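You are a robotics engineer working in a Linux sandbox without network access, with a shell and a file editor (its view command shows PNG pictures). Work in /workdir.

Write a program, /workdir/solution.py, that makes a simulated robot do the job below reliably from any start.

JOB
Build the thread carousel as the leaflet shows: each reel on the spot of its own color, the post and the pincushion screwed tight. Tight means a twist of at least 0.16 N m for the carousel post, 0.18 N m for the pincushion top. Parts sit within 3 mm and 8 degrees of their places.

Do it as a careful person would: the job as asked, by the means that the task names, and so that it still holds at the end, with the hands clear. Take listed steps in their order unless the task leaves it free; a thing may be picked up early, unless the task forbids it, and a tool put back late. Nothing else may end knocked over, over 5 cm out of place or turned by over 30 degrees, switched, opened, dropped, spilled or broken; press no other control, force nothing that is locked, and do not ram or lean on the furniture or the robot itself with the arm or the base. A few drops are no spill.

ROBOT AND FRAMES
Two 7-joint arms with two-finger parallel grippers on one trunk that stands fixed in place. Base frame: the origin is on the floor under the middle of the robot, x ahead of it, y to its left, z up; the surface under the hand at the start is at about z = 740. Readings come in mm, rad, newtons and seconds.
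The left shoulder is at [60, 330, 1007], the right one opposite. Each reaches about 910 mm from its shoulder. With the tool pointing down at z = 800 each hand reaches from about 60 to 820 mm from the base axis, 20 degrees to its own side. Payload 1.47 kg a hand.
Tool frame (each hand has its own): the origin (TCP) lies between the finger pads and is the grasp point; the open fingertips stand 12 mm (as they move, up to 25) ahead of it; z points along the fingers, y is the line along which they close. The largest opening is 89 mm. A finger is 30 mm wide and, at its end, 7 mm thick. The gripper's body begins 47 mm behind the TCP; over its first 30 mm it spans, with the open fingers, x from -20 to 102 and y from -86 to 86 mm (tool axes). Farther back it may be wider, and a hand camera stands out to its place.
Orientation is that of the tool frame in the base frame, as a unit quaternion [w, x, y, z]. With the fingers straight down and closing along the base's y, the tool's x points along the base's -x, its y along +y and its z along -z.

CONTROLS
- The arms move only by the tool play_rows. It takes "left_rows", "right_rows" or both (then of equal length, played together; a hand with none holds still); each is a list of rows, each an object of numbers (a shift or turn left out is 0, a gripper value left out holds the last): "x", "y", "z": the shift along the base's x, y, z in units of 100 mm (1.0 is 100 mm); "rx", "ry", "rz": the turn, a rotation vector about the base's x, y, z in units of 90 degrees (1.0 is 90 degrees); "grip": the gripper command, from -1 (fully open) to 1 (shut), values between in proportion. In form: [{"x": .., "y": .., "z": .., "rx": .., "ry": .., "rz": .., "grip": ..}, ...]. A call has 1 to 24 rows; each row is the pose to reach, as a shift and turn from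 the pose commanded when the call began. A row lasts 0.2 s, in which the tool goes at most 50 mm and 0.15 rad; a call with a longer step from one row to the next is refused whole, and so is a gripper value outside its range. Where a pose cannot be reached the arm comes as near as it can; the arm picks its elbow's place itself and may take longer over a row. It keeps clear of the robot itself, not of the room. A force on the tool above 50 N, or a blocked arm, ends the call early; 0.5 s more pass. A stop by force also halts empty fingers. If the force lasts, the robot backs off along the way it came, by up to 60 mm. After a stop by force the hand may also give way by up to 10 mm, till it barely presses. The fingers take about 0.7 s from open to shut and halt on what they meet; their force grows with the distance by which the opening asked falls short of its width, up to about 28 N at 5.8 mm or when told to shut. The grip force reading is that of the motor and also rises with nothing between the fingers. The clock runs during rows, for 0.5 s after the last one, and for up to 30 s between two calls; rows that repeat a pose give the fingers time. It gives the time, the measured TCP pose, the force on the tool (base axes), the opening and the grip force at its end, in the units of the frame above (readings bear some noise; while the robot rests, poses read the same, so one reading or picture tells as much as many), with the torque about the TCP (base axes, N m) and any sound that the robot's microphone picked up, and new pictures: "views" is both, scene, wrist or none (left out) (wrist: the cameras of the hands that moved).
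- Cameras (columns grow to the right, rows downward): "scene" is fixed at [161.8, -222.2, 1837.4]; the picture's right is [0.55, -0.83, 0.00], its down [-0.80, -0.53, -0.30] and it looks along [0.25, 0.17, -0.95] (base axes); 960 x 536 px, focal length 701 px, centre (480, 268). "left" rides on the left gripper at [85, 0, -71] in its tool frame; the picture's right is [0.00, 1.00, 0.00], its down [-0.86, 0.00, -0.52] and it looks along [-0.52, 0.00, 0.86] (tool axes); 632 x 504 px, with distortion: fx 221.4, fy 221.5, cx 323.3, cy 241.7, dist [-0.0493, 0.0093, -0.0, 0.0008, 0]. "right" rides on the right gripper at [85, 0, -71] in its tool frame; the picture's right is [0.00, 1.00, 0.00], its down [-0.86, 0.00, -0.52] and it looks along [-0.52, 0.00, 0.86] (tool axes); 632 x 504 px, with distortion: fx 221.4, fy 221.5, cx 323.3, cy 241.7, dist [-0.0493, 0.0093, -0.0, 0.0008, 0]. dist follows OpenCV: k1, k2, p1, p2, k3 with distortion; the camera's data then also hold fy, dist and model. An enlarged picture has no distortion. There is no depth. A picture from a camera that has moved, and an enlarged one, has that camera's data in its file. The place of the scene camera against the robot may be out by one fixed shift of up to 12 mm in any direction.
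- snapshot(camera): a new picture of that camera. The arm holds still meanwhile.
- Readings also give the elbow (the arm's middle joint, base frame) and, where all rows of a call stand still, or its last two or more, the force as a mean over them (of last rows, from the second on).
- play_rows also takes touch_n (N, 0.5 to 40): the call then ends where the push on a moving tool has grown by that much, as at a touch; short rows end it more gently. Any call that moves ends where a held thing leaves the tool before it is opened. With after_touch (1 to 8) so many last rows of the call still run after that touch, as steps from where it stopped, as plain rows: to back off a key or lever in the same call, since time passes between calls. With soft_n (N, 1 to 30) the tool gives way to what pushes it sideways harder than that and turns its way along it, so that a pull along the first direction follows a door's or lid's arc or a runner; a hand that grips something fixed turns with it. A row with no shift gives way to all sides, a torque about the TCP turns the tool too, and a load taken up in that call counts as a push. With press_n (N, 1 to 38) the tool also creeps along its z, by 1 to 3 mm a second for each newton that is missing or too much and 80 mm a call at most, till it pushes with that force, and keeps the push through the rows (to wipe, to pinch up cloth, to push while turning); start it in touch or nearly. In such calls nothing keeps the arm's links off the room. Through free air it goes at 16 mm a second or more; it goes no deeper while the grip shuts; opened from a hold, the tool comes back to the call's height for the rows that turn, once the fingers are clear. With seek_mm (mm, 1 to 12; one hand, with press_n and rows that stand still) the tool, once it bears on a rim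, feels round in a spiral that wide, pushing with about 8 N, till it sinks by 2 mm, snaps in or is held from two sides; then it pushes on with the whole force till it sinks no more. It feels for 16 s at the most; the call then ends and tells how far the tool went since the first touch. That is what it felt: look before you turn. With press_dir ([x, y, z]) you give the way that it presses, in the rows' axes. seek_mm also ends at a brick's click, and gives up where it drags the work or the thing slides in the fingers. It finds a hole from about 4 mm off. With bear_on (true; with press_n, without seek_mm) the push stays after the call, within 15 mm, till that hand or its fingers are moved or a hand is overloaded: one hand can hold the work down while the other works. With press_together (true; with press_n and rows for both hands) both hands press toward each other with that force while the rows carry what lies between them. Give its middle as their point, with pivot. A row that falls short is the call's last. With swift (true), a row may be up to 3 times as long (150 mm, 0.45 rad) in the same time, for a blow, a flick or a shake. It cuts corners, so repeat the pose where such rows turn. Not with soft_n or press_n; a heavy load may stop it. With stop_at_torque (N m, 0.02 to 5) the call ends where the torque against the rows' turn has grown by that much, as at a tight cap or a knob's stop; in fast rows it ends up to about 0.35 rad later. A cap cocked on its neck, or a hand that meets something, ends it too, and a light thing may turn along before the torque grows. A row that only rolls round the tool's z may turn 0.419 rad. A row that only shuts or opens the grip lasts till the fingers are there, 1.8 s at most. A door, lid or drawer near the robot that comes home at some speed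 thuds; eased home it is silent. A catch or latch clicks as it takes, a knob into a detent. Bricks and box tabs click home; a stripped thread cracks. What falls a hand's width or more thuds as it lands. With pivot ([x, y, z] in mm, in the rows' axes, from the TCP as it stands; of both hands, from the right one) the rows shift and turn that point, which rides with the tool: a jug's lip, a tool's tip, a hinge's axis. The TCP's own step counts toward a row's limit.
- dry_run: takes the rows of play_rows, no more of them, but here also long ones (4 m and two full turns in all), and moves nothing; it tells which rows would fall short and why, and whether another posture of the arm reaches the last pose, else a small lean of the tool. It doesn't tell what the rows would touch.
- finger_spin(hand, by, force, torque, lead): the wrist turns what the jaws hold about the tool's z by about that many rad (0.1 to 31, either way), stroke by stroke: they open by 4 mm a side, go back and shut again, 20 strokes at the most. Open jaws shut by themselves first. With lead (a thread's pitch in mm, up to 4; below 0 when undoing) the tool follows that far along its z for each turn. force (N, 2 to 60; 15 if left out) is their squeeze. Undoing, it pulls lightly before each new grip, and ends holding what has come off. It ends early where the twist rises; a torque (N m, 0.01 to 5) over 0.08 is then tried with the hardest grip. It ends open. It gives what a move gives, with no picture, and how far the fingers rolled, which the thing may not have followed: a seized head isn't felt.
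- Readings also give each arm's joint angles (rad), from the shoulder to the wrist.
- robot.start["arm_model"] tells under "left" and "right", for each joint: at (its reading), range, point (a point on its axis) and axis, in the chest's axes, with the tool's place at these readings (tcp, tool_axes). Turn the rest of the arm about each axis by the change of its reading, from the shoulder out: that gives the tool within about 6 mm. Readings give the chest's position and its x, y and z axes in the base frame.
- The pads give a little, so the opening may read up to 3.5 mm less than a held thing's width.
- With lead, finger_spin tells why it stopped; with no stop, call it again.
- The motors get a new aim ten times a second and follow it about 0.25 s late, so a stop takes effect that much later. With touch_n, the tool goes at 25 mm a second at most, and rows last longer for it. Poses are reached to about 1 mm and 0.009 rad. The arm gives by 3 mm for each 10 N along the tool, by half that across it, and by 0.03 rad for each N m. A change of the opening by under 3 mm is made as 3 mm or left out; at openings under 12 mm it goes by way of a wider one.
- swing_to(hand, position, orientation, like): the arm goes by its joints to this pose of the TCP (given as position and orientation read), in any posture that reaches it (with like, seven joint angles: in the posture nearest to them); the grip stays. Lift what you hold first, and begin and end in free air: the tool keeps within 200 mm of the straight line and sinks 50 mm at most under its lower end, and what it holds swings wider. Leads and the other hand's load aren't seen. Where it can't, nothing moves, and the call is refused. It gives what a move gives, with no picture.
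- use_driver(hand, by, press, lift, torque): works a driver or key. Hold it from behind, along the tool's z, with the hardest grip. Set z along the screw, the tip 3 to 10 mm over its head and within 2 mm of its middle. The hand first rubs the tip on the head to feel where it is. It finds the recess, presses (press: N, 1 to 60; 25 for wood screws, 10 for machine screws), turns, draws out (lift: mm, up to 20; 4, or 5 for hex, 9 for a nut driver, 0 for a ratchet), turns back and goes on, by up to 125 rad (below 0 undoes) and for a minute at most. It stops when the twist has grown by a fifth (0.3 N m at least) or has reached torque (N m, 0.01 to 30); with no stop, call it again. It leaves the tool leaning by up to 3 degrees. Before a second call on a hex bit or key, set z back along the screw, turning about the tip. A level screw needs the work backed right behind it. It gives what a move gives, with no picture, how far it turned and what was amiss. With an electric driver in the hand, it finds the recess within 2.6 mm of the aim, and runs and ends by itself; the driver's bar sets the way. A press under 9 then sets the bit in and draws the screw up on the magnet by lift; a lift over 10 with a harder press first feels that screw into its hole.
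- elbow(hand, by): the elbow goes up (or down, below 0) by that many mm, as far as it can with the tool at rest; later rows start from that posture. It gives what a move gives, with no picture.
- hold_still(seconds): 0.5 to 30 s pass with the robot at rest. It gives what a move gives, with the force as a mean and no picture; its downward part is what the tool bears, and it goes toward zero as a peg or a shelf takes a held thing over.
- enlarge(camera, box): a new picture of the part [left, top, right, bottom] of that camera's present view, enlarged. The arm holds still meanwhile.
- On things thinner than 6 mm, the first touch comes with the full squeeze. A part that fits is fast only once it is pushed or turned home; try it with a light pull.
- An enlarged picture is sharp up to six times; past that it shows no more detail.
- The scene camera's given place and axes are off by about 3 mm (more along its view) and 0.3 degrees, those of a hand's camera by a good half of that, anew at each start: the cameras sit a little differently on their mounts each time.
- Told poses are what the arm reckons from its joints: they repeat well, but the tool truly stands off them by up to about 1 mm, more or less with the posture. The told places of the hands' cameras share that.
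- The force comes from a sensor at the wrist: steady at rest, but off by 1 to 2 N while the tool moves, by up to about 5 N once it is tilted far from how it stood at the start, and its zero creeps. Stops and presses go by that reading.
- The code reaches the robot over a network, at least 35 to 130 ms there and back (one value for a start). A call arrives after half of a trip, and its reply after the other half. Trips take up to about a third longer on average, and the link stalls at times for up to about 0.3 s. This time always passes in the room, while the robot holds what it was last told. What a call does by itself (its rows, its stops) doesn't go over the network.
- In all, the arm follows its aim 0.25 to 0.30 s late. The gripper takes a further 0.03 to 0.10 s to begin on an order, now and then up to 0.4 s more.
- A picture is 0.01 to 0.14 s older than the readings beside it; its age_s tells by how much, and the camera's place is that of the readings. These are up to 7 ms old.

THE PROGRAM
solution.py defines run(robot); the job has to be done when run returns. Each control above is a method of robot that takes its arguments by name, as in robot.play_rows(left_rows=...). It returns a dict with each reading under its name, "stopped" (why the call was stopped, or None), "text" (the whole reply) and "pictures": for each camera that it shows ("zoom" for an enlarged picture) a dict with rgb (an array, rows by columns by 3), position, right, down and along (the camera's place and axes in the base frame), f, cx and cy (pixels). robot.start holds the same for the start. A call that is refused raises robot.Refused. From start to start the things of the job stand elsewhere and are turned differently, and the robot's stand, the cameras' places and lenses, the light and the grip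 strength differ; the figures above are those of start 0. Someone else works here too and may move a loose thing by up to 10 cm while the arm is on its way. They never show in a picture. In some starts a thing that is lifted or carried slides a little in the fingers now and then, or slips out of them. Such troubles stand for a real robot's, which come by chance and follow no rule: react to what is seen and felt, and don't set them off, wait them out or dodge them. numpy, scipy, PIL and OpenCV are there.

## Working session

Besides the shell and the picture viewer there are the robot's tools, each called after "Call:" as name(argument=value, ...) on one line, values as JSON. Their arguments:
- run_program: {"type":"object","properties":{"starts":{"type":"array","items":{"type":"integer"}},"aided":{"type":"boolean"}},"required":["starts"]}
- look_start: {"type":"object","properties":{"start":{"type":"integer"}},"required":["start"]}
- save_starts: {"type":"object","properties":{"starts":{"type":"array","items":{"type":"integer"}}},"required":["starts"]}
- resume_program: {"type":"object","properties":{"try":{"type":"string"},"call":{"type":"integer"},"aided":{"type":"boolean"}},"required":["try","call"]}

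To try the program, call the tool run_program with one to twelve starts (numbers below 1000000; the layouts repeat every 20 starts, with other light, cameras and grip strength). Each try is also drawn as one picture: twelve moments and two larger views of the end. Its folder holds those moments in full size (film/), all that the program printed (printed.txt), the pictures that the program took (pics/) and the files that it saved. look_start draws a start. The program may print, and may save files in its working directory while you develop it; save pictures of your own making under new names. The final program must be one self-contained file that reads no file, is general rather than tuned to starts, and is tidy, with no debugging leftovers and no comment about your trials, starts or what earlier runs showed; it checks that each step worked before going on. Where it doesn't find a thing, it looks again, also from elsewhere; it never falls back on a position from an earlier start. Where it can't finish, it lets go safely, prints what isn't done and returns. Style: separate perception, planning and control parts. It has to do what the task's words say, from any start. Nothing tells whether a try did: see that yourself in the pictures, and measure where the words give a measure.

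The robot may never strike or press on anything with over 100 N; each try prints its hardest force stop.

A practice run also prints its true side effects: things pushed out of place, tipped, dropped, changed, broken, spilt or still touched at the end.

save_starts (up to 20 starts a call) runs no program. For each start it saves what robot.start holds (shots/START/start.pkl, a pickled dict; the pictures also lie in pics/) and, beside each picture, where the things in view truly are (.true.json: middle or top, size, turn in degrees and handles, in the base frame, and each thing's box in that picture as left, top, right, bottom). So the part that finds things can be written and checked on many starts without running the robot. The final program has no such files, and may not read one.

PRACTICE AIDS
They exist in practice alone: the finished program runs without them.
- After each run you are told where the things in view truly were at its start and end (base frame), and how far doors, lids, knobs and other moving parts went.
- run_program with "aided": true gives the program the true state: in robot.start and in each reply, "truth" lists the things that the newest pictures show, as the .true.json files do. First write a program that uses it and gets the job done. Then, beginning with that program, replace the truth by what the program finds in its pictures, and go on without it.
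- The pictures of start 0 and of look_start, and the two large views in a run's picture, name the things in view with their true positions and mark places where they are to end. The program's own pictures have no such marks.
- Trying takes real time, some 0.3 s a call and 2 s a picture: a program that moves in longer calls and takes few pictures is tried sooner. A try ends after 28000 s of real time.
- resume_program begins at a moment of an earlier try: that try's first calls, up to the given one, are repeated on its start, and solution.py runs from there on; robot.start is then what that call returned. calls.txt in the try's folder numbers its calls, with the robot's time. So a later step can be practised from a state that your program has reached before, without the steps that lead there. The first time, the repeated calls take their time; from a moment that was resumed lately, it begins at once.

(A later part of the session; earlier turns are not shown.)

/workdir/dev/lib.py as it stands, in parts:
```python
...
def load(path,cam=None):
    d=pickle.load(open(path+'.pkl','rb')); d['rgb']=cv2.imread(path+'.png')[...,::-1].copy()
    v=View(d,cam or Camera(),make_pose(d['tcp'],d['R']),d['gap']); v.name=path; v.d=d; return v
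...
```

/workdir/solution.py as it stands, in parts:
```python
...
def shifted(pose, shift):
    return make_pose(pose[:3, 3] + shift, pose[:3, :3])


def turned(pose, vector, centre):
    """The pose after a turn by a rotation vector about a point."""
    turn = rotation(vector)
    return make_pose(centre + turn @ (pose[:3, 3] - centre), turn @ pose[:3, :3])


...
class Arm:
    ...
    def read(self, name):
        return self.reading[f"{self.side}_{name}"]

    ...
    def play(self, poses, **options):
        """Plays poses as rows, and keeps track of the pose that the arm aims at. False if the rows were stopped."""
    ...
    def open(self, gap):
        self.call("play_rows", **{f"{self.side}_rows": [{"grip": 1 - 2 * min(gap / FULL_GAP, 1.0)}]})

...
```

```bash
cd /workdir; cat src/30_vision.py src/40_finding.py; cat dev/hooks.py dev/resume.sh dev/sum.sh dev/ed.py
```

```text
# =============================================================================
# Perception: pictures, and the fitting of known shapes to them
# =============================================================================

# Colours relative to the table's: (red less green, green less blue, each over the sum of the three;
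# their spreads; least and greatest brightness).
MATERIALS = {
    "table": (0.0, 0.0, 0.015, 0.015, 0.65, 1.5),
    "wood": (0.15, 0.04, 0.035, 0.025, 0.3, 0.8),
    "beech": (0.06, 0.09, 0.02, 0.025, 0.6, 1.3),
    "brass": (0.02, 0.06, 0.018, 0.022, 0.45, 1.1),
    "steel": (0.0, -0.005, 0.03, 0.03, 0.15, 1.5),
    "black": (0.0, -0.01, 0.025, 0.025, 0.0, 0.42),
    "white": (-0.007, -0.012, 0.015, 0.015, 1.05, 3.0),
    "ribbon": (0.11, -0.04, 0.035, 0.025, 0.4, 0.9),
    "bore": (0.05, 0.05, 0.3, 0.3, 0.0, 0.6),
    "teal": (-0.13, -0.01, 0.04, 0.03, 0.25, 0.75),
    "blue": (-0.05, -0.15, 0.03, 0.04, 0.25, 0.8),
    "purple": (0.07, -0.14, 0.03, 0.04, 0.25, 0.75),
    "pink": (0.14, -0.05, 0.035, 0.025, 0.5, 1.2),
    "red": (0.29, 0.01, 0.06, 0.025, 0.22, 0.7),
    "orange": (0.20, 0.11, 0.04, 0.03, 0.35, 0.9),
    "yellow": (0.07, 0.21, 0.025, 0.05, 0.35, 1.0),
    "green": (-0.10, 0.11, 0.035, 0.035, 0.2, 0.7),
}


def colour_features(colours):
    total = colours.sum(-1)
    return ((colours[..., 0] - colours[..., 1]) / (total + 0.05),
            (colours[..., 1] - colours[..., 2]) / (total + 0.05), total / 3)


def colour_misfit(features, material):
    """Squared distance, in spreads, of colours from a material."""
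    if material == "thread":
        return np.min([colour_misfit(features, colour) for colour in COLOURS], axis=0)
    redness, yellowness, brightness = features
    red, yellow, red_spread, yellow_spread, least, greatest = MATERIALS[material]
    beyond = np.maximum(np.maximum(least - brightness, brightness - greatest), 0)
    return ((redness - red) / red_spread) ** 2 + ((yellowness - yellow) / yellow_spread) ** 2 + (beyond / 0.08) ** 2


def sample(image, pixels):
    """Bilinear samples of an image at an array of (column, row) pairs."""
    grid = np.atleast_2d(pixels).astype(np.float32)
    grid = grid[None] if grid.ndim == 2 else grid
    found = cv2.remap(image, grid[..., 0], grid[..., 1], cv2.INTER_LINEAR, borderMode=cv2.BORDER_REPLICATE)
    return found.reshape(pixels.shape[:-1] + image.shape[2:])


class Camera:
    """What has been learnt of a hand's camera: how it truly sits, and how it renders the table's colour."""

    def __init__(self):
        self.correction = np.eye(4)
        self.table_colour = np.full(3, 150.0)


class View:
    """An enlarged picture from a hand's camera, which is free of distortion."""

    def __init__(self, picture, camera, tool, gap):
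        self.camera, self.tool, self.gap = camera, tool, gap
        self.told = camera_pose(picture)
        self.rgb = np.asarray(picture["rgb"], np.uint8)
        self.focal = picture["f"]
        self.centre = np.array([picture["cx"], picture["cy"]]) - 0.5
        self.aspect, self._directions = np.ones(2), {}

    @property
    def pose(self):
        return self.told @ self.camera.correction

    @property
    def eye(self):
        return self.pose[:3, 3]

    @cached_property
    def image(self):
        """The colours relative to the table's, freed of broad light and shade."""
        image = cv2.GaussianBlur(self.rgb.astype(np.float32), (0, 0), 1.0) / self.camera.table_colour.astype(np.float32)
        features = colour_features(image[4::8, 4::8])
        bare = (colour_misfit(features, "table") < 4).astype(np.float32)
        spread = 40 * self.focal / (self.eye[2] - TABLE_LEVEL) / 8
        light, share = (cv2.GaussianBlur(layer, (0, 0), spread, borderType=cv2.BORDER_CONSTANT)
                        for layer in (bare * features[2], bare))
        return image / cv2.resize((light + 0.03) / (share + 0.03), image.shape[1::-1])[..., None]

    def project(self, points):
        local = transform(inverse(self.pose), points)
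        return local[..., :2] / np.maximum(local[..., 2:], 1e-3) * self.focal * self.aspect + self.centre

    def squeezed(self, factor):
        """The same view, for fitting a part that the fingers have squeezed to that share of its width."""
        view = copy(self)
        view.aspect = np.array([factor, 1.0])
        return view

    def rays(self, pixels):
        flat = (pixels - self.centre) / self.focal
        return unit(np.column_stack([flat, np.ones(len(flat))])) @ self.pose[:3, :3].T

    def scale(self, point):
        """Pixels to the mm at a point."""
        return self.focal / max(transform(inverse(self.pose), point)[2], 1.0)

    def frames(self, points):
        pixels = self.project(points)
        return ((pixels > 4) & (pixels < np.array(self.rgb.shape[1::-1]) - 5)).all(-1)

    def shows(self, points, others=()):
        """Which of the points lie in the picture, hidden neither by the hand nor by the other things."""
        into = inverse(self.tool)
        boxes = hand_boxes(self.gap, camera=False)
        boxes[:, 0, ::2] -= 1
        boxes[:, 1, ::2] += 1
        shown = self.frames(points) & ~boxes_hide(transform(into, points), transform(into, self.eye), boxes)
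        for other in others:
            shown &= ~other.hides(points, self.eye)
        return shown

    def edge_directions(self, blur):
        """For each pixel the doubled angle of its gradient, as a vector whose length is 1 on a clear edge."""
        blur = 2 ** (round(2 * math.log2(max(blur, 1.0))) / 2)
        if blur not in self._directions:
            soft = cv2.GaussianBlur(np.log(self.image + 0.2), (0, 0), blur)
            down, across = np.gradient(soft, axis=(0, 1))
            xx, yy, xy = (across * across).sum(2), (down * down).sum(2), (across * down).sum(2)
            self._directions[blur] = np.dstack([xx - yy, 2 * xy]) / (xx + yy + (0.05 / blur) ** 2)[..., None]
        return self._directions[blur]

    def nearest_edges(self, pixels, normals, reach):
        """How far along each normal the likeliest edge lies, in pixels, and its contrast."""
        steps = np.arange(-reach - 1, reach + 1.01, 0.5)
        colours = sample(self.image, pixels[:, None] + steps[:, None] * normals[:, None])
        slope = np.linalg.norm(colours[:, 2:] - colours[:, :-2], axis=2)
        before, here, after = slope[:, :-2], slope[:, 1:-1], slope[:, 2:]
        merit = np.where((here > before) & (here >= after), here * np.exp(-0.5 * (steps[2:-2] / (0.6 * reach)) ** 2), 0)
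        best = np.arange(len(pixels)), merit.argmax(1)
        bend = np.minimum(before[best] - 2 * here[best] + after[best], -1e-9)
        offsets = steps[2:-2][best[1]] + np.clip(0.25 * (before[best] - after[best]) / bend, -0.25, 0.25)
        return offsets, np.where(merit[best] > 0, here[best] / (colours[:, 2:-2][best].mean(1) + 0.2), 0)


def camera_pose(picture):
    left, _, right = np.linalg.svd(np.column_stack([picture["right"], picture["down"], picture["along"]]))
    return make_pose(picture["position"], left @ right)


def outline(view, kind, pose, others, spacing):
    """The points of a part's edges that a view shows, with their pixels and their normals in the picture."""
    eye = transform(inverse(pose), view.eye)
    pieces = [piece for solid in kind.solids for piece in solid.edges(eye, spacing)]
    points, tangents = (np.vstack(column) for column in zip(*pieces))
    shown = ~kind.hides(points, eye)
    points, tangents = transform(pose, points[shown]), tangents[shown] @ pose[:3, :3].T
    shown = view.shows(points, others)
    points, tangents = points[shown], tangents[shown]
    pixels = view.project(points)
    along = unit(view.project(points + 0.01 * tangents) - pixels)
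    return points, pixels, along[:, ::-1] * [1, -1]


def skin(view, kind, pose, others=()):
    """The points of a part's surface that a view shows, with their materials and their areas in the picture."""
    eye = transform(inverse(pose), view.eye)
    facing = (kind.skin_normals * unit(eye - kind.skin_points)).sum(1)
    points = transform(pose, kind.skin_points)
    shown = (facing > 0.15) & ~kind.hides(kind.skin_points, eye) & view.shows(points, others)
    return points[shown], kind.skin_materials[shown], (facing * kind.skin_areas)[shown]


def colour_match(view, points, materials, areas):
    """The share of a surface that has its proper colours. The points may come for several poses at once."""
    if not len(materials):
        return np.zeros(points.shape[:-2])
    colours = sample(view.image, view.project(points))
    match = np.zeros(points.shape[:-1])
    for material in set(materials):
        chosen = materials == material
        match[..., chosen] = 1 / (1 + (colour_misfit(colour_features(colours[..., chosen, :]), material) / 4) ** 2)
    return match @ areas / areas.sum()


def search(view, kind, poses, shifts, step, others=()):
    """The pose and shift, of those given, at which edges and colours agree best; and how well they do."""
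    best, best_merit = poses[0], -math.inf
    for pose in poses:
        points, _, normals = outline(view, kind, pose, others, max(kind.size / 9, 2 * step))
        if len(points) < 12:
            continue
        field_ = view.edge_directions(0.6 * step * view.scale(transform(pose, kind.middle)))
        doubled = np.column_stack([normals[:, 0] ** 2 - normals[:, 1] ** 2, 2 * normals[:, 0] * normals[:, 1]])
        merits = (sample(field_, view.project(points + shifts[:, None])) * doubled).sum(2).mean(1)
        leaders = np.argsort(-merits)[:40]
        points, materials, areas = skin(view, kind, pose, others)
        merits = merits[leaders] + 0.5 * colour_match(view, points + shifts[leaders, None], materials, areas)
        if merits.max() > best_merit:
            best, best_merit = shifted(pose, shifts[leaders[merits.argmax()]]), merits.max()
    return best, best_merit


def grid(reach, step, first=X, second=Y):
    ticks = np.arange(-round(reach / step), round(reach / step) + 1) * step
    return (ticks[:, None, None] * first + ticks[:, None] * second).reshape(-1, 3)


@dataclass
class Fit:
    """A part's pose as fitted to a view; the shares of its edges and of its colours that were found."""
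    pose: np.ndarray
    edges: float = 0.0
    colours: float = 0.0

    @property
    def quality(self):
        return self.edges * math.sqrt(self.colours)


def refine(view, kind, pose, spreads, slack, others=(), axes=np.eye(3)):
    """Moves a pose, which may be off by `slack`, onto the edges in a view.

    `spreads` tell how far it may shift along the given axes and turn about them.
    """
    scale = view.scale(transform(pose, kind.middle))
    spacing = max(kind.size / 22, 4 / scale)
    stiffness, moved = np.diag(1 / np.square(spreads)), np.zeros(6)
    for reach in np.geomspace(max(slack * scale, 3.0), 2.5, 5):
        points, pixels, normals = outline(view, kind, pose, others, spacing)
        if len(points) < 12:
            return Fit(pose)
        offsets, contrast = view.nearest_edges(pixels, normals, reach)
        middle = transform(pose, kind.middle)
        pulls = np.column_stack([((view.project(points + 0.01 * axis) - pixels) * normals).sum(1) * 100
                                 for axis in axes.T])
        jacobian = np.hstack([pulls, np.cross((points - middle) @ axes, pulls)])
        trust, change = 0.3 * np.clip(contrast / 0.08 - 0.15, 0, 1), np.zeros(6)
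        for _ in range(6):
            weights = trust / (1 + ((offsets - jacobian @ change) / (0.35 * reach)) ** 2) ** 2
            change = np.linalg.solve(jacobian.T @ (jacobian * weights[:, None]) + stiffness,
                                     jacobian.T @ (weights * offsets) - stiffness @ moved)
        moved += change
        pose = shifted(turned(pose, axes @ change[3:], middle), axes @ change[:3])
    _, pixels, normals = outline(view, kind, pose, others, spacing)
    if len(pixels) < 12:
        return Fit(pose)
    tolerance = max(0.9, 0.25 * scale)
    offsets, contrast = view.nearest_edges(pixels, normals, 3 * tolerance)
    found = (np.abs(offsets) < tolerance) * np.clip(contrast / 0.03 - 0.5, 0, 1)
    return Fit(pose, found.mean(), float(colour_match(view, *skin(view, kind, pose, others))))




# =============================================================================
# Perception: finding the leaflet and the parts
# =============================================================================

CELL = 15.0
TABLE_CELLS = np.array([(x, y, 0) for x in np.arange(165, 850, CELL) for y in np.arange(-720, 721, CELL)])
GOOD_FIT, SURE_FIT = 0.35, 0.6


def table_colour(views, level):
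    cells = TABLE_CELLS[(np.abs(TABLE_CELLS[:, :2] - (430, 0)) < (180, 620)).all(1)] + level * Z
    return np.median(np.vstack([sample(view.rgb, view.project(cells))[view.frames(cells)] for view in views]), axis=0)


def triangulate(first, second):
    """The places of the features that two views share."""
    (keys, looks), (other_keys, other_looks) = (
        cv2.SIFT_create(1500).detectAndCompute(cv2.cvtColor(view.rgb, cv2.COLOR_RGB2GRAY), None) for view in (first, second))
    if min(len(keys), len(other_keys)) < 10:
        return np.zeros((0, 3))
    matches = [best for best, next_best in cv2.BFMatcher().knnMatch(looks, other_looks, k=2)
               if best.distance < 0.8 * next_best.distance]
    rays = first.rays(np.reshape([keys[match.queryIdx].pt for match in matches], (-1, 2)))
    other_rays = second.rays(np.reshape([other_keys[match.trainIdx].pt for match in matches], (-1, 2)))
    normals, baseline = np.cross(rays, other_rays), second.eye - first.eye
    depths = (np.cross(baseline, other_rays) * normals).sum(1) / ((normals ** 2).sum(1) + 1e-12)
    return (first.eye + depths[:, None] * rays)[(np.abs(unit(normals) @ baseline) < 2) & (depths > 80) & (depths < 700)]


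class Leaflet:
    """The leaflet on its stand: a leaning sheet whose x axis runs along its foot and whose y axis runs up it."""

    WIDTH, HEIGHT, BLANK_BORDER = 425.0, 320.0, 15.0

    def __init__(self, points, level):
        centre = points.mean(0)
        normal = np.linalg.svd(points - centre, full_matrices=False)[2][2]
        normal *= np.sign(normal[2])
        across = unit(np.cross(Z, normal))
        up = np.cross(normal, across)
        left, right = np.percentile((points - centre) @ across, (1, 99))
        seen = (right - left) / 2 + self.BLANK_BORDER
        half = max(seen, self.WIDTH - seen)
        foot = centre + across * (left + right) / 2 + up * (level - centre[2]) / up[2]
        self.pose = make_pose(foot, np.column_stack([across, up, normal]))
        self.box = np.array([[(-seen, 0, -6), (seen, self.HEIGHT, -2)]])
        sheet = np.meshgrid(np.linspace(-half, half, 48), np.linspace(0, self.HEIGHT, 40), [0.0])
        self.points = transform(self.pose, np.stack(sheet, -1).reshape(-1, 3))

    @classmethod
    def find(cls, views, level):
        """The leaflet as the largest leaning plane of printed features, or None."""
        pairs = [pair for pair in combinations(views, 2)
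                 if 30 < np.linalg.norm(pair[0].eye - pair[1].eye) < 130 and pair[0].camera is pair[1].camera]
        points = np.vstack([triangulate(*pair) for pair in pairs] + [np.zeros((0, 3))])
        points = points[(points[:, 2] > level + 8) & (points[:, 2] < level + cls.HEIGHT)]
        best = points[:0]
        for trio in np.random.default_rng(0).choice(points, (400, 3)) if len(points) else ():
            normal = unit(np.cross(trio[1] - trio[0], trio[2] - trio[0]))
            near = points[np.abs((points - trio[0]) @ normal) < 7]
            if 0.25 < abs(normal[2]) < 0.75 and len(near) > len(best):
                best = near
        return cls(best, level) if len(best) >= 25 else None

    def hull(self):
        return self.points

    def covers(self, points):
        """Which of the points lie behind the sheet."""
        local = transform(inverse(self.pose), points)
        return (np.abs(local[..., 0]) < self.box[0, 1, 0]) & (local[..., 2] < 0)

    def hides(self, points, eye):
        into = inverse(self.pose)
        return boxes_hide(transform(into, points), transform(into, eye), self.box)


def likely_places(view, mark, level, others, count):
    """The places on the table above which a view shows the clearest patches of a mark."""
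    materials, radius, height = mark
    coarse = TABLE_CELLS[view.frames(TABLE_CELLS + (level + height) * Z)]
    if not len(coarse):
        return []
    step = radius / 3
    ticks = [np.arange(low - CELL, high + CELL, step) for low, high in zip(coarse.min(0)[:2], coarse.max(0)[:2])]
    cells = np.stack(np.meshgrid(*ticks, [level + height], indexing="ij"), -1)[:, :, 0]
    features = colour_features(sample(view.image, view.project(cells)))
    misfit = np.min([colour_misfit(features, material) for material in materials], axis=0)
    likeness = 1 / (1 + (misfit / 4) ** 2)
    if materials != ("bore",):
        likeness *= view.frames(cells)
    response = cv2.GaussianBlur(likeness, (0, 0), 1.5) - cv2.GaussianBlur(likeness, (0, 0), 4.0)
    peaks = (response == cv2.dilate(response, np.ones((5, 5)))) & (response > 0.1)
    patches = cells[peaks][np.argsort(-response[peaks])]
    free = view.shows(patches, others)
    for other in others:
        free &= ~other.covers(patches)
    return list(patches[free][:count] - height * Z)


def bare_around(view, thing, level, others):
    """The share of the ring around a thing in which a view shows the bare table."""
    ring = [thing.middle * [1, 1, 0] + level * Z + (thing.kind.size + 8) * heading(angle)
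            for angle in np.arange(0, math.tau, 0.15)]
    ring = np.array(ring)[view.shows(np.array(ring), others + [thing])]
    if not len(ring):
        return 0.0
    return (colour_misfit(colour_features(sample(view.image, view.project(ring))), "table") < 9).mean()


def fit_on_table(view, kind, place, others, tip=0.0, reach=12.0):
    """The best fit of a part that rests near a place on the table, upright or tipped over."""
    step = max(1.0, kind.size / 25)
    if tip:
        yaws, spreads = np.arange(0, math.tau, 2.5 * step / kind.size), (6, 6, 1.5, 0.01, 0.01, 0.2)
    else:
        yaws = np.arange(0, math.tau / kind.repeats, 1.5 * step / kind.size) if kind.repeats else [0.0]
        spreads = (6, 6, 1.5, 0.003, 0.003, 0.1)
    pose, _ = search(view, kind, [kind.resting(place, tip, yaw) for yaw in yaws], grid(reach, step), step, others)
    return refine(view, kind, pose, spreads, 2 * step, others)


def find_parts(views, kind, count, level, others, tips):
    """Up to so many parts of a kind on the table, the surest first. The others are what is already known."""
    found = []
    for view in views:
        sure = [thing for quality, thing in found if quality > SURE_FIT]
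        for place in sum((likely_places(view, mark, level, others + sure, count + 1) for mark in kind.marks), []):
            for tip in tips:
                fit = fit_on_table(view, kind, place, others, tip, 0.15 * kind.height + 10 if tip else 0.2 * kind.radius + 8)
                thing = Thing(kind, fit.pose)
                in_view, bare = view.shows(thing.hull(), others).mean(), bare_around(view, thing, level, others)
                found.append((fit.quality * math.sqrt(in_view) * min(bare / 0.6, 1), thing))
    parts = []
    for quality, thing in sorted(found, key=lambda entry: -entry[0]):
        thing.quality = quality
        if quality > GOOD_FIT and not any(other.covers(thing.middle) for other in parts + others):
            parts.append(thing)
    return parts[:count]


def median_colour(samples):
    return colour_features(np.median(np.vstack(samples), axis=0))


def name_colours(colours, names):
    """Gives each of the colours a name of its own."""
    misfits = np.array([[colour_misfit(colour, name) for name in names] for colour in colours])
    return [names[column] for column in linear_sum_assignment(np.sqrt(misfits))[1]]


def thread_colour(views, reel, others):
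    """The colour of a reel's thread, or None if the views show too little of it."""
    samples = []
    for view in views:
        points, materials, areas = skin(view, REEL, reel.pose, others)
        if areas[materials == "thread"].sum() > 120:
            samples.append(sample(view.image, view.project(points[materials == "thread"])))
    return median_colour(samples) if samples else None


def spot_colours(views, base):
    colours = []
    for spot in SPOTS:
        ring = transform(base.pose, [spot + 13 * heading(angle) for angle in np.arange(0, math.tau, 0.3)])
        colours.append(median_colour([sample(view.image, view.project(ring))[view.shows(ring)] for view in views]))
    return name_colours(colours, COLOURS)


# ---- dev hooks ----
import base64, io, pickle, time, traceback
np.set_printoptions(precision=2, suppress=True, linewidth=200)
_count = [0]; _robot = [None]; _job = [None]
_enlarge = Arm.enlarge
def _saving(self, box):
    view = _enlarge(self, box)
    d = dict(self.reading["pictures"]["zoom"]); rgb = d.pop("rgb")
    d.update(tcp=self.pose[:3, 3], R=self.pose[:3, :3], gap=self.gap, q=self.read("joint angles"), side=self.side,
             time=self.reading["time_s"], correction=self.camera.correction, table=self.camera.table_colour)
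    if _job[0]: d["things"] = [(t.kind.name, t.colour, t.pose, type(t.carrier).__name__) for t in _job[0].bench.things]
    view.name = f"v{_count[0]:03d}"; _count[0] += 1
    cv2.imwrite(view.name + ".jpg", np.asarray(rgb)[..., ::-1], [cv2.IMWRITE_JPEG_QUALITY, 96])
    pickle.dump(d, open(view.name + ".pkl", "wb"))
    return view
Arm.enlarge = _saving
_call = Arm.call
def _calling(self, control, **arguments):
    reply = _call(self, control, **arguments)
    extra = {k: v for k, v in reply.items() if not k.startswith(("left", "right", "chest")) and k not in ("text", "pictures", "truth", "stopped", "time_s")}
    extra = {k: v for k, v in extra.items() if not k.startswith("stopped in")}
    if extra and control != "enlarge": print("   !", reply.get("time_s"), extra)
    if reply.get("stopped") and "as much as was asked" not in reply["stopped"]: print("   ! stop", reply["time_s"], reply["stopped"][:200])
    return reply
Arm.call = _calling
_weigh = Hand.weigh_up_load
def _weighing(self, leeway=0.5):
    before = self.load.pose.copy(); _weigh(self, leeway)
    shift, vector = difference(before, self.load.pose)
    if leeway < 1 and (np.linalg.norm(shift) > 1 or np.linalg.norm(vector) > 0.02) and "truth" in _robot[0].start:
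        truth = _robot[0].snapshot(camera=self.arm.side)["truth"]
        truth = [t for t in (truth["things"] if isinstance(truth, dict) else truth) if "centre" in t]
        t = min(truth, key=lambda t: np.linalg.norm(t["centre"] - self.load.middle))
        print("   TRUTH", t["name"], "true-new", t["centre"] - self.load.middle, "true-old", t["centre"] - transform(before, self.load.kind.middle), "tilt", t.get("tilt"), "est", round(lean(self.load.pose) / DEG, 1), round(lean(before) / DEG, 1))
Hand.weigh_up_load = _weighing
_init = Job.__init__
def _initing(self, robot): _init(self, robot); _job[0] = self
Job.__init__ = _initing
_CLASSES = {c.__name__: c for c in (Job, Hand, Arm, Planner, Bench, Thing, Step, Leaflet, Linkage, Camera)}
class _P(pickle.Pickler):
    def persistent_id(self, o):
        if isinstance(o, Kind): return ("kind", o.name)
        if o is _robot[0]: return ("robot", "")
        if isinstance(o, type) and o.__name__ in _CLASSES: return ("class", o.__name__)
        if isinstance(o, np.ndarray) and o.dtype == np.uint8 and o.ndim == 3: return ("rgb", o.shape)
class _U(pickle.Unpickler):
    def persistent_load(self, p):
        return {"kind": lambda: next(k for k in KIT if k.name == p[1]), "robot": lambda: _robot[0], "class": lambda: _CLASSES[p[1]], "rgb": lambda: np.zeros(p[1], np.uint8)}[p[0]]()
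def checkpoint(job, step):
    now = max(h.arm.reading["time_s"] for h in job.hands)
    print(f"STEP {job.steps.index(step) if False else [s is step for s in job.steps].index(True)} {step} t={now}")
    with open(f"state_{now:.1f}.pkl", "wb") as f: _P(f).dump(job)
_run = run
def run(robot):
    _robot[0] = robot
    try:
        if "RESUME" in globals():
            job = _job[0] = _U(io.BytesIO(base64.b64decode(RESUME))).load()
            new = leaflet_steps(job.bench.spot_colours)
            for a, b in zip(new, job.steps):
                a.part = b.part; a.done = getattr(b, "done", False) or (bool(b.part) and "done" not in b.__dict__)
                if a.part: a.part.local[2, 3] = a.place[2, 3]
            job.steps = new
            for h in job.hands: h.arm.reading.update(robot.start)
            job.build()
        else:
            _run(robot)
    except Exception:
        print(traceback.format_exc()[-900:])
    print(" " * 3000)
#!/bin/bash
# resume.sh RUN TIME : builds a solution that goes on from that checkpoint; prints the call number
cd /workdir
echo "RESUME = '$(base64 -w0 runs/$1/state_$2.pkl)'" > tmp/resume.py
dev/build.sh tmp/resume.py
grep " $2 s" runs/$1/calls.txt
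#!/bin/bash
# sum.sh RUN : the notable lines of each start
for d in /workdir/runs/$1_start*; do echo "== $(basename $d)"; awk '/^STEP/{s=$2; next} /TROUBLE|SLID|TRUTH|STUCK|NOT |skew|Error|Trouble|! stop|^stock \[.+\]|twists|File.*line|FINAL|!/{print s": "$0}' $d/printed.txt | sed 's/  */ /g' | cut -c1-${2:-190} | head -${3:-30}; done
def sub(f,a,b):
    f='/workdir/src/'+f if not f.startswith('/') else f
    s=open(f).read(); assert s.count(a)==1,(f,s.count(a),a); open(f,'w').write(s.replace(a,b))
def between(f,a,b,new):
    f='/workdir/src/'+f if not f.startswith('/') else f
    s=open(f).read(); i=s.index(a); j=s.index(b,i) if b else len(s); open(f,'w').write(s[:i]+new+s[j:])
```

```bash
cd /workdir; cat > dev/p9.py <<'EOF'
np.set_printoptions(precision=2, suppress=True, linewidth=200)
def run(robot):
    robot.start["pictures"] = robot.snapshot(camera="left")["pictures"]; arm = Arm(robot, "left")
    def show(tag):
        T = robot.snapshot(camera="scene")["truth"] + robot.snapshot(camera="left")["truth"]
        if tag == "start": print(sorted({t["name"] for t in T})); print(T[0])
        seen = {(t["name"][:4], round(t["centre"][0], -1), round(t["centre"][1], -1)): t for t in T if "reel" not in t["name"] and "bobbin" not in t["name"] and "centre" in t and abs(t["centre"][0]-475)<80 and abs(t["centre"][1]-50)<80}
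        print(tag, arm.read("ft_force"), arm.read("torque")[2], " ".join("%s %s/%s/%s" % (k[0], t["centre"][2], t.get("tilt"), t.get("yaw")) for k, t in sorted(seen.items())))
    show("start"); start = arm.aim; axis = np.array([474.5, 49.5, 0])
    for k in range(1, 15):
        arm.play([turned(start, -(0.03 + 0.01 * k) * Z, axis)] * 2); show(k)
    arm.open(71); show("open")
    print(" " * 3000)
EOF
cat src/*.py dev/p9.py > solution.py
```

```text
(no output)
```

Call:
resume_program(try="020_start7", call=621, aided=true)

```text
start 7: the program ran to its end; ended at 827 s after 48 calls; force stops 0; side effects: none; picture: runs/023_start7/film.png
truly, at the start (base frame, mm): quilting thread reel middle [392.0, 265.0, 763.0], turned 9.0 degrees; quilting thread reel middle [606.0, 262.0, 763.0], turned -134.0 degrees; quilting thread reel middle [644.0, -77.0, 763.0], turned -18.0 degrees; quilting thread reel middle [307.0, 276.0, 763.0], turned -56.0 degrees; quilting thread reel middle [385.0, 193.0, 763.0], turned -103.0 degrees; quilting thread reel middle [435.0, 425.0, 763.0], turned 75.0 degrees; quilting thread reel middle [369.0, 325.0, 763.0], turned -35.0 degrees; quilting thread reel middle [508.0, 401.0, 763.0], turned 164.0 degrees; upper tier middle [465.0, -137.0, 751.0], turned 2.0 degrees; brass thimble middle [614.0, -126.0, 751.0], turned 159.0 degrees; wound bobbin middle [369.0, -432.0, 746.0], turned -6.0 degrees; wound bobbin middle [729.0, -184.0, 746.0], turned 151.0 degrees; brass thimble middle [331.0, -43.0, 751.0], turned -137.0 degrees; wound bobbin middle [426.0, -286.0, 746.0], turned 179.0 degrees; wound bobbin middle [633.0, 16.0, 746.0], turned -88.0 degrees; ribbon roll middle [346.0, -157.0, 750.0],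 turned 0.0 degrees
truly, at the end (base frame, mm): quilting thread reel middle [400.0, 50.0, 787.0], turned 93.0 degrees; quilting thread reel middle [422.0, -3.0, 787.0], turned 179.0 degrees; quilting thread reel middle [474.0, -24.0, 787.0], turned -102.0 degrees; quilting thread reel middle [526.0, -2.0, 787.0], turned -119.0 degrees; quilting thread reel middle [549.0, 50.0, 787.0], turned -7.0 degrees; quilting thread reel middle [527.0, 102.0, 787.0], turned 75.0 degrees; quilting thread reel middle [475.0, 124.0, 787.0], turned -13.0 degrees; quilting thread reel middle [423.0, 102.0, 787.0], turned 67.0 degrees; upper tier middle [475.0, 50.0, 860.0], turned -32.0 degrees; brass thimble middle [430.0, 51.0, 867.0], turned -180.0 degrees; wound bobbin middle [451.0, 12.0, 862.0], turned 53.0 degrees; wound bobbin middle [496.0, 11.0, 862.0], turned 161.0 degrees; brass thimble middle [518.0, 49.0, 867.0], turned -102.0 degrees; wound bobbin middle [498.0, 88.0, 862.0], turned 178.0 degrees; wound bobbin middle [453.0, 89.0, 862.0], turned -65.0 degrees; ribbon roll middle [475.0, 50.0, 881.0], turned 34.0 degrees
```

```bash
cd /workdir; cut -c1-330 runs/023_start7/printed.txt
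```

```text
['brass thimble', 'quilting thread reel', 'ribbon roll', 'upper tier', 'wound bobbin']
{'name': 'quilting thread reel', 'centre': [400.0, 50.0, 787.0], 'size': [32.0, 30.0, 46.0], 'yaw': 93.0, 'tilt': 0, 'foot_top_z': [764.0, 810.0]}
start [0.6, 0.6, 0.4] -0.08 bras 867.0/0/-178.0 bras 867.0/0/-100.0 ribb 881.0/0/36.0 uppe 860.0/0/-30.0
1 [-0.6, 0.3, 0.3] 0.15 bras 867.0/0/-178.0 bras 867.0/0/-100.0 ribb 881.0/0/36.0 uppe 860.0/0/-30.0
2 [-0.7, 0.1, 0.1] 0.2 bras 867.0/0/-178.0 bras 867.0/0/-100.0 ribb 881.0/0/36.0 uppe 860.0/0/-30.0
3 [-0.8, 0.1, -0.1] 0.19 bras 867.0/0/-178.0 bras 867.0/0/-100.0 ribb 881.0/0/36.0 uppe 860.0/0/-30.0
4 [-0.8, 0.1, -0.2] 0.22 bras 867.0/0/-178.0 bras 867.0/0/-100.0 ribb 881.0/0/36.0 uppe 860.0/0/-30.0
5 [-0.9, 0.3, -0.2] 0.24 bras 867.0/0/-178.0 bras 867.0/0/-100.0 ribb 881.0/0/36.0 uppe 860.0/0/-30.0
6 [-1.0, 0.2, 0.0] 0.21 bras 867.0/0/-178.0 bras 867.0/0/-100.0 ribb 881.0/0/36.0 uppe 860.0/0/-30.0
7 [-1.0, 0.2, 0.0] 0.25 bras 867.0/0/-178.0 bras 867.0/0/-100.0 ribb 881.0/0/36.0 uppe 860.0/0/-30.0
8 [-1.0, 0.2, 0.1] 0.27 bras 867.0/0/-178.0 bras 867.0/0/-100.0 ribb 881.0/0/36.0 uppe 860.0/0/-30.0
9 [-0.8, 0.2, 0.0] 0.26 bras 867.0/0/-179.0 bras 867.0/0/-101.0 ribb 881.0/0/35.0 uppe 860.0/0/-31.0
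10 [-0.8, 0.3, 0.2] 0.27 bras 867.0/0/-179.0 bras 867.0/0/-101.0 ribb 881.0/0/35.0 uppe 860.0/0/-31.0
11 [-0.9, 0.3, 0.0] 0.27 bras 867.0/0/-180.0 bras 867.0/0/-102.0 ribb 881.0/0/34.0 uppe 860.0/0/-32.0
12 [-0.7, 0.3, 0.0] 0.25 bras 867.0/0/-180.0 bras 867.0/0/-102.0 ribb 881.0/0/34.0 uppe 860.0/0/-32.0
13 [-0.8, 0.2, 0.0] 0.28 bras 867.0/0/-180.0 bras 867.0/0/-102.0 ribb 881.0/0/34.0 uppe 860.0/0/-32.0
14 [-0.8, 0.2, 0.1] 0.32 bras 867.0/0/-180.0 bras 867.0/0/-102.0 ribb 881.0/0/34.0 uppe 860.0/0/-32.0
open [-0.7, 0.5, 0.1] -0.02 bras 867.0/0/-180.0 bras 867.0/0/-102.0 ribb 881.0/0/34.0 uppe 860.0/0/-32.0
                                                                                                                                                                                                                                                                                                                                          
```

```bash
cd /workdir; grep -H -E "twists|FINAL|stroke stop" runs/020_start*/printed.txt runs/019_start*/printed.txt | sed 's/runs\///; s/printed.txt//; s/  */ /g' | cut -c1-200
```

```text
020_start1/: twists [0. 0.14 0.12 0.17 0.25 0.25] idle -0.01
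020_start1/: stroke stop [425.4, 0.5, 954.5] [0.01, 0.0, -0.17] 1.688
020_start1/: twists [0. 0.3 0.29] idle 0.0
020_start1/:FINAL skew -3.17659047837016
020_start10/: twists [0. 0.16 0.18 0.2 0.22 0.18 0.24 0.19 0.17 0.23 0.26 0.21 0.23 0.25 0.22 0.17 0.18 0.18 0.12 0.23 0.1 0.18 0.33] idle 0.01
020_start10/: twists [0. 0.39 0.4 ] idle 0.03
020_start11/: twists [0. 0.14 0.18 0.22 0.24 0.29] idle -0.04
020_start11/: stroke stop [474.7, -50.5, 955.1] [-0.06, 0.16, -0.24] 1.349
020_start11/: twists [0. 0.26 0.29] idle 0.0
020_start11/:FINAL skew -3.184288212366398
020_start2/: twists [0. 0.12 0.18 0.21 0.17 0.22 0.25 0.23 0.27 0.29] idle -0.05
020_start6/: twists [0. 0.1 0.12 0.16 0.2 0.25 0.26] idle 0.03
020_start6/: stroke stop [424.6, 50.3, 955.0] [0.08, 0.08, -0.18] 1.731
020_start6/: twists [0. 0.26 0.25 0.28 0.26 0.28 0.27] idle 0.0
020_start6/:FINAL skew -6.084177621057222
020_start7/: twists [0. 0.12 0.19 0.23 0.22 0.23 0.22 0.28 0.27] idle -0.04
020_start7/: stroke stop [474.4, 49.3, 955.3] [-0.1, -0.12, -0.08] 1.749
020_start7/: twists [0. 0.06 0.2 0.27 0.28] idle 0.0
020_start7/:FINAL skew -2.2598541117042954
020_start8/: twists [0. 0.11 0.16 0.17 0.24 0.25 0.31] idle 0.02
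019_start0/: twists [0. 0.12 0.19 0.2 0.22 0.21 0.27 0.27] idle -0.07 []
019_start0/: twists [0. 0.22 0.14 0.16 0.27 0.3 ] idle 0.0 []
019_start3/: twists [0. 0.1 0.15 0.18 0.2 0.21 0.19 0.28 0.26] idle -0.01 []
019_start3/: twists [0. 0.23 0.26 0.25 0.25 0.32 0.41] idle 0.0 []
019_start4/: twists [0. 0.11 0.17 0.19 0.21 0.24 0.27 0.3 ] idle -0.02 []
019_start4/: twists [0. 0.24 0.36 0.6 ] idle 0.0 []
019_start5/: twists [0. 0.14 0.16 0.21 0.22 0.27 0.33] idle -0.09 []
019_start6/: twists [0. 0.1 0.2 0.17 0.2 0.2 0.23 0.3 0.33] idle -0.0 []
```

```bash
cd /workdir; cat > dev/p9.py <<'EOF'
np.set_printoptions(precision=2, suppress=True, linewidth=200)
def run(robot):
    robot.start["pictures"] = robot.snapshot(camera="left")["pictures"]; arm = Arm(robot, "left")
    def show(tag):
        T = robot.snapshot(camera="left")["truth"]
        seen = {(t["name"][:2], round(t["centre"][0] / 20), round(t["centre"][1] / 20)): t for t in T if "reel" not in t["name"] and "centre" in t}
        print(tag, arm.read("ft_force")[2], " ".join("%s%d/%d/%d" % (k[0], t["centre"][2], t.get("tilt"), t.get("yaw")) for k, t in sorted(seen.items())))
    show("start"); start = arm.aim; axis = np.array([474.5, 49.5, 0])
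    for s in (0.01, 0.02, 0.02, 0.03, 0.05, 0.05, 0.05, 0.1, 0.1):
        tw = []
        for a in np.arange(0.1, -0.001, -s)[::-1]:
            arm.play([turned(start, -a * Z, axis)] * 2); tw.append(arm.read("torque")[2])
        print(tw); show(s)
        for a in (0.05, 0, -0.05, -0.1, -0.15):
            arm.play([turned(start, -a * Z, axis)] * 2); tw.append(arm.read("torque")[2])
        print(tw[-5:]); show("loose")
        for a in (-0.1, -0.05):
            arm.play([turned(start, -a * Z, axis)] * 2)
    print(" " * 3000)
EOF
cat src/*.py dev/p9.py > solution.py
```

```text
(no output)
```

Call:
resume_program(try="020_start7", call=621, aided=true)

```text
start 7: the program ran to its end; ended at 917 s after 123 calls; force stops 0; side effects: car cushion is still touched; picture: runs/024_start7/film.png
truly, at the start (base frame, mm): quilting thread reel middle [392.0, 265.0, 763.0], turned 9.0 degrees; quilting thread reel middle [606.0, 262.0, 763.0], turned -134.0 degrees; quilting thread reel middle [644.0, -77.0, 763.0], turned -18.0 degrees; quilting thread reel middle [307.0, 276.0, 763.0], turned -56.0 degrees; quilting thread reel middle [385.0, 193.0, 763.0], turned -103.0 degrees; quilting thread reel middle [435.0, 425.0, 763.0], turned 75.0 degrees; quilting thread reel middle [369.0, 325.0, 763.0], turned -35.0 degrees; quilting thread reel middle [508.0, 401.0, 763.0], turned 164.0 degrees; upper tier middle [465.0, -137.0, 751.0], turned 2.0 degrees; brass thimble middle [614.0, -126.0, 751.0], turned 159.0 degrees; wound bobbin middle [369.0, -432.0, 746.0], turned -6.0 degrees; wound bobbin middle [729.0, -184.0, 746.0], turned 151.0 degrees; brass thimble middle [331.0, -43.0, 751.0], turned -137.0 degrees; wound bobbin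 middle [426.0, -286.0, 746.0], turned 179.0 degrees; wound bobbin middle [633.0, 16.0, 746.0], turned -88.0 degrees; ribbon roll middle [346.0, -157.0, 750.0], turned 0.0 degrees
truly, at the end (base frame, mm): quilting thread reel middle [400.0, 62.0, 787.0], turned 84.0 degrees; quilting thread reel middle [413.0, 7.0, 787.0], turned 169.0 degrees; quilting thread reel middle [461.0, -23.0, 787.0], turned -112.0 degrees; quilting thread reel middle [517.0, -10.0, 787.0], turned -129.0 degrees; quilting thread reel middle [547.0, 38.0, 787.0], turned -16.0 degrees; quilting thread reel middle [534.0, 93.0, 787.0], turned 66.0 degrees; quilting thread reel middle [486.0, 123.0, 787.0], turned -22.0 degrees; quilting thread reel middle [430.0, 110.0, 787.0], turned 58.0 degrees; upper tier middle [474.0, 50.0, 860.0], turned -51.0 degrees; brass thimble middle [430.0, 282.0, 751.0], turned -146.0 degrees; wound bobbin middle [438.0, 22.0, 862.0], turned 128.0 degrees; brass thimble middle [594.0, -90.0, 749.0], turned -144.0 degrees; wound bobbin middle [508.0, 78.0, 862.0], turned 24.0 degrees; wound bobbin middle [451.0, 193.0, 746.0], turned 102.0 degrees; ribbon roll middle [474.0, 50.0, 881.0], turned 14.0 degrees; rolled tape measure middle [474.0, 50.0, 901.0], turned 70.0 degrees
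```

```bash
cd /workdir; cut -c1-230 runs/024_start7/printed.txt
```

```text
start 0.4 br867/0/-178 br867/0/-100 ri881/0/36 up860/0/-30 wo862/0/55 wo862/0/-64 wo862/0/163 wo862/0/179
[-0.08, 0.16, 0.18, 0.17, 0.2, 0.21, 0.2, 0.24, 0.23, 0.24, 0.26]
0.01 -0.1 br867/0/-178 br867/0/-100 ri881/0/36 up860/0/-30 wo862/0/54 wo862/0/-64 wo862/0/162 wo862/0/179
[-0.23, -0.13, -0.03, -0.2, -0.07]
loose 0.1 br759/49/-162 br865/90/-3 ri881/0/26 ro901/0/81 up860/0/-39 wo862/0/22 wo862/0/-134 wo862/0/112
[0.1, 0.16, 0.17, 0.08, 0.21, 0.22]
0.02 0.1 br751/0/-146 br865/90/-14 ri881/0/23 ro901/0/79 up860/0/-42 wo862/0/16 wo746/0/102 wo862/0/58
[-0.21, -0.13, -0.05, -0.16, -0.13]
loose 0.0 br751/0/-146 br865/90/-14 ri881/0/27 ro901/0/83 up860/0/-38 wo862/0/26 wo746/0/102 wo862/0/63
[0.09, 0.19, 0.16, 0.2, 0.23, 0.25]
0.02 -3.1 
[-0.24, -0.11, -0.11, -0.1, -0.07]
loose -3.3 br751/0/-146 br865/90/-24 ri881/0/23 ro901/0/78 up860/0/-42 wo862/0/-145 wo746/0/102 wo862/0/22
[0.13, 0.12, 0.17, 0.17]
0.03 -3.3 
[-0.17, -0.11, -0.11, -0.08, -0.05]
loose -5.2 br751/0/-146 br865/90/-36 ri881/0/14 ro901/0/69 up860/0/-51 wo862/0/155 wo746/0/102 wo862/0/14
[0.09, 0.14, 0.13]
0.05 -6.3 
[-0.04, -0.09, 0.02, -0.08, -0.07]
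loose -5.1 br751/0/-146 br749/90/-144 ri881/0/3 ro901/0/59 up860/0/-62 wo862/0/101 wo746/0/102 wo862/0/-81
[0.15, 0.17, 0.23]
0.05 -5.7 
[-0.15, -0.1, -0.13, -0.1, -0.14]
loose -5.7 br751/0/-146 br749/90/-144 ri881/0/30 ro901/0/85 up860/0/-36 wo862/0/132 wo746/0/102 wo862/0/84
[-0.04, -0.12, -0.05]
0.05 -5.3 
[-0.03, -0.06, 0.0, 0.08, 0.11]
loose -1.6 br751/0/-146 br749/90/-144 ri882/1/30 ro902/1/86 up861/1/-35 wo864/1/133 wo746/0/102 wo863/1/85
[0.05, -0.06]
0.1 0.1 
[0.0, -0.05, -0.06, -0.04, -0.05]
loose 0.1 br751/0/-146 br749/90/-144 ri881/0/42 ro901/0/97 up860/0/-23 wo862/0/168 wo746/0/102 wo862/0/88
[0.02, 0.04]
0.1 0.2 
[-0.05, -0.05, -0.04, -0.04, -0.04]
loose 2.9 br751/0/-146 br749/90/-144 ri881/0/14 ro901/0/70 up860/0/-51 wo862/0/128 wo746/0/102 wo862/0/24
                                                                                                                                                                                                                                      
```

```bash
cd /workdir; cat > dev/p9.py <<'EOF'
np.set_printoptions(precision=2, suppress=True, linewidth=200)
def run(robot):
    robot.start["pictures"] = robot.snapshot(camera="left")["pictures"]; arm = Arm(robot, "left")
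    def show(tag):
        T = robot.snapshot(camera="left")["truth"]
        seen = {(t["name"][:2], round(t["centre"][0] / 20), round(t["centre"][1] / 20)): t for t in T if "reel" not in t["name"] and "centre" in t}
        print(tag, arm.read("ft_force")[2], arm.read("position")[2], " ".join("%s%d" % (k[0], t.get("yaw")) for k, t in sorted(seen.items())), [t["yaw"] for t in T if "reel" in t["name"]][:3])
    show("start"); start = arm.aim; axis = np.array([474.5, 49.5, 0])
    start = shifted(start, -3 * Z)
    arm.play([start] * 2); show("pressed")
    tw = []
    for k in range(1, 40):
        arm.play([turned(start, -(0.02 + 0.01 * k) * Z, axis)] * 2); tw.append(arm.read("torque")[2])
        if k % 3 == 0: show(tw[-3:])
        if tw[-1] > 0.5: break
    show(tw[-3:])
    arm.open(71); show("open")
    print(" " * 3000)
EOF
cat src/*.py dev/p9.py > solution.py
```

```text
(no output)
```

Call:
resume_program(try="020_start7", call=621, aided=true)

```text
start 7: the program ran to its end; ended at 852 s after 59 calls; force stops 0; side effects: none; picture: runs/025_start7/film.png
truly, at the start (base frame, mm): quilting thread reel middle [392.0, 265.0, 763.0], turned 9.0 degrees; quilting thread reel middle [606.0, 262.0, 763.0], turned -134.0 degrees; quilting thread reel middle [644.0, -77.0, 763.0], turned -18.0 degrees; quilting thread reel middle [307.0, 276.0, 763.0], turned -56.0 degrees; quilting thread reel middle [385.0, 193.0, 763.0], turned -103.0 degrees; quilting thread reel middle [435.0, 425.0, 763.0], turned 75.0 degrees; quilting thread reel middle [369.0, 325.0, 763.0], turned -35.0 degrees; quilting thread reel middle [508.0, 401.0, 763.0], turned 164.0 degrees; upper tier middle [465.0, -137.0, 751.0], turned 2.0 degrees; brass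 thimble middle [614.0, -126.0, 751.0], turned 159.0 degrees; wound bobbin middle [369.0, -432.0, 746.0], turned -6.0 degrees; wound bobbin middle [729.0, -184.0, 746.0], turned 151.0 degrees; brass thimble middle [331.0, -43.0, 751.0], turned -137.0 degrees; wound bobbin middle [426.0, -286.0, 746.0], turned 179.0 degrees; wound bobbin middle [633.0, 16.0, 746.0], turned -88.0 degrees; ribbon roll middle [346.0, -157.0, 750.0], turned 0.0 degrees
truly, at the end (base frame, mm): quilting thread reel middle [400.0, 50.0, 787.0], turned 93.0 degrees; quilting thread reel middle [421.0, -2.0, 787.0], turned 179.0 degrees; quilting thread reel middle [474.0, -23.0, 787.0], turned -102.0 degrees; quilting thread reel middle [526.0, -2.0, 787.0], turned -119.0 degrees; quilting thread reel middle [548.0, 50.0, 787.0], turned -7.0 degrees; quilting thread reel middle [526.0, 103.0, 787.0], turned 75.0 degrees; quilting thread reel middle [474.0, 124.0, 787.0], turned -13.0 degrees; quilting thread reel middle [422.0, 103.0, 787.0], turned 67.0 degrees; upper tier middle [474.0, 51.0, 860.0], turned -55.0 degrees; brass thimble middle [697.0, 461.0, 749.0], turned 48.0 degrees; wound bobbin middle [656.0, -223.0, 750.0], turned -85.0 degrees; brass thimble middle [427.0, -78.0, 749.0], turned 7.0 degrees; wound bobbin middle [599.0, 32.0, 750.0], turned -162.0 degrees; wound bobbin middle [629.0, 351.0, 750.0], turned 29.0 degrees; ribbon roll middle [474.0, 51.0, 881.0], turned 11.0 degrees; rolled tape measure middle [474.0, 50.0, 901.0], turned 67.0 degrees
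```

```bash
cd /workdir; cut -c1-130 runs/025_start7/printed.txt
```

```text
start 0.4 955.0 br-178 br-100 ri36 up-30 wo55 wo-64 wo163 wo179 [93.0, 179.0, -102.0]
pressed 5.1 955.0 br-178 br-100 ri36 up-30 wo55 wo-64 wo163 wo179 [93.0, 179.0, -102.0]
[0.02, 0.02, 0.02] 18.7 954.9 br170 br-127 ri31 up-35 wo44 wo-77 wo139 wo124 [93.0, 179.0, -102.0]
[-0.03, 0.03, 0.02] 30.1 954.6 br170 br-127 ri31 up-35 wo44 wo-77 wo139 wo124 [93.0, 179.0, -102.0]
[0.03, 0.01, 0.02] 32.2 952.0 br170 br-128 ri31 up-35 wo44 wo-77 wo138 wo123 [93.0, 179.0, -102.0]
[-0.01, 0.02, 0.03] 32.6 951.8 br170 br-128 ri31 up-35 wo44 wo-77 wo138 wo123 [93.0, 179.0, -102.0]
[0.03, 0.03, 0.03] 30.5 951.3 br1 br162 ri23 up-44 wo31 wo-104 wo48 wo141 [93.0, 179.0, -102.0]
[0.03, 0.02, 0.03] 29.0 951.1 br7 br162 ri23 up-44 wo31 wo-104 wo48 wo-85 [93.0, 179.0, -102.0]
[0.02, 0.02, 0.03] 27.4 951.1 br7 br162 ri23 up-44 wo31 wo-104 wo48 wo-85 [93.0, 179.0, -102.0]
[0.02, 0.02, 0.01] 25.2 950.9 br7 br-61 ri17 up-50 wo21 wo-146 wo43 wo-85 [93.0, 179.0, -102.0]
[0.01, 0.02, 0.02] 23.1 950.6 br7 br132 ri14 up-53 wo13 wo176 wo83 wo-85 [93.0, 179.0, -102.0]
[0.02, 0.02, 0.02] 19.2 950.6 br7 br48 ri14 up-53 wo13 wo176 wo83 wo-85 [93.0, 179.0, -102.0]
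[0.01, 0.01, 0.02] 17.7 950.5 br7 br48 ri6 up-61 wo5 wo81 wo-162 wo-85 [93.0, 179.0, -102.0]
[0.01, -0.01, 0.01] 8.7 950.3 br7 br48 ri11 up-55 wo147 wo-162 wo29 wo-85 [93.0, 179.0, -102.0]
[0.01, 0.01, 0.01] 2.3 950.7 br7 br48 ri11 up-55 wo-139 wo-162 wo29 wo-85 [93.0, 179.0, -102.0]
[0.01, 0.01, 0.01] 2.3 950.7 br7 br48 ri11 up-55 wo-139 wo-162 wo29 wo-85 [93.0, 179.0, -102.0]
open 0.0 950.6 br7 br48 ri11 up-55 wo-139 wo-162 wo29 wo-85 [93.0, 179.0, -102.0]
                                                                                                                                  
```

```bash
cd /workdir; ls shots/7 shots/7/pics; python - <<'EOF'
import json,glob
for f in sorted(glob.glob('shots/7/pics/*.true.json')):
    d=json.load(open(f)); T=d if isinstance(d,list) else d.get('things')
    print(f,[t['name'] for t in T])
names=set()
for f in glob.glob('shots/*/pics/*.true.json'):
    d=json.load(open(f)); T=d if isinstance(d,list) else d.get('things')
    for t in T:
        if t['name'] not in names: names.add(t['name']); print(t)
EOF
tail -25 runs/020_start7/calls.txt | cut -c1-200
```

```text
shots/7:
pics
start.pkl

shots/7/pics:
000_left.json
000_left.png
000_left.true.json
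000_right.json
000_right.png
000_right.true.json
000_scene.json
000_scene.png
000_scene.true.json
shots/7/pics/000_left.true.json ['quilting thread reel', 'quilting thread reel', 'quilting thread reel', 'quilting thread reel', 'quilting thread reel', 'quilting thread reel', 'quilting thread reel', 'quilting thread reel', 'upper tier', 'brass thimble', 'wound bobbin', 'wound bobbin', 'brass thimble', 'wound bobbin', 'wound bobbin', 'ribbon roll']
shots/7/pics/000_right.true.json ['quilting thread reel', 'quilting thread reel', 'quilting thread reel', 'quilting thread reel', 'quilting thread reel', 'quilting thread reel', 'quilting thread reel', 'quilting thread reel', 'upper tier', 'brass thimble', 'wound bobbin', 'wound bobbin', 'brass thimble', 'wound bobbin', 'wound bobbin', 'ribbon roll']
shots/7/pics/000_scene.true.json ['quilting thread reel', 'quilting thread reel', 'quilting thread reel', 'quilting thread reel', 'quilting thread reel', 'quilting thread reel', 'quilting thread reel', 'quilting thread reel', 'upper tier', 'brass thimble', 'wound bobbin', 'wound bobbin', 'brass thimble', 'wound bobbin', 'wound bobbin', 'ribbon roll']
{'name': 'quilting thread reel', 'centre': [337.0, 291.0, 763.0], 'size': [32.0, 30.0, 46.0], 'yaw': 107.0, 'tilt': 0, 'foot_top_z': [740.0, 786.0], 'box': [440, 455, 469, 502]}
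{'name': 'upper tier', 'centre': [467.0, -320.0, 751.0], 'size': [120.0, 118.0, 22.0], 'yaw': -83.0, 'tilt': 0, 'foot_top_z': [740.0, 762.0], 'box': [485, 161, 550, 203]}
{'name': 'brass thimble', 'centre': [237.0, 4.0, 751.0], 'size': [19.0, 18.0, 22.0], 'yaw': 86.0, 'tilt': 0, 'foot_top_z': [740.0, 762.0], 'box': [592, 325, 606, 344]}
{'name': 'wound bobbin', 'centre': [397.0, -494.0, 746.0], 'size': [21.0, 20.0, 12.0], 'yaw': -116.0, 'tilt': 0, 'foot_top_z': [740.0, 752.0], 'box': [573, 138, 584, 148]}
{'name': 'ribbon roll', 'centre': [272.0, -441.0, 750.0], 'size': [52.0, 49.0, 20.0], 'yaw': 42.0, 'tilt': 0, 'foot_top_z': [740.0, 760.0], 'box': [621, 156, 650, 180]}
611 780.7 s play_rows
612 785.0 s play_rows
613 786.0 s play_rows
614 789.2 s play_rows
615 791.0 s play_rows
616 795.2 s play_rows
617 799.5 s play_rows
618 800.5 s play_rows
619 803.7 s play_rows
620 805.5 s play_rows
621 807.4 s play_rows
622 808.4 s play_rows
623 809.4 s play_rows
624 810.5 s play_rows
625 811.5 s play_rows
626 812.7 s play_rows
627 814.0 s play_rows
628 814.1 s enlarge
629 814.3 s dry_run
630 815.5 s play_rows
631 815.6 s enlarge
632 815.7 s enlarge
633 816.0 s enlarge
634 817.6 s play_rows
635 822.1 s play_rows
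```

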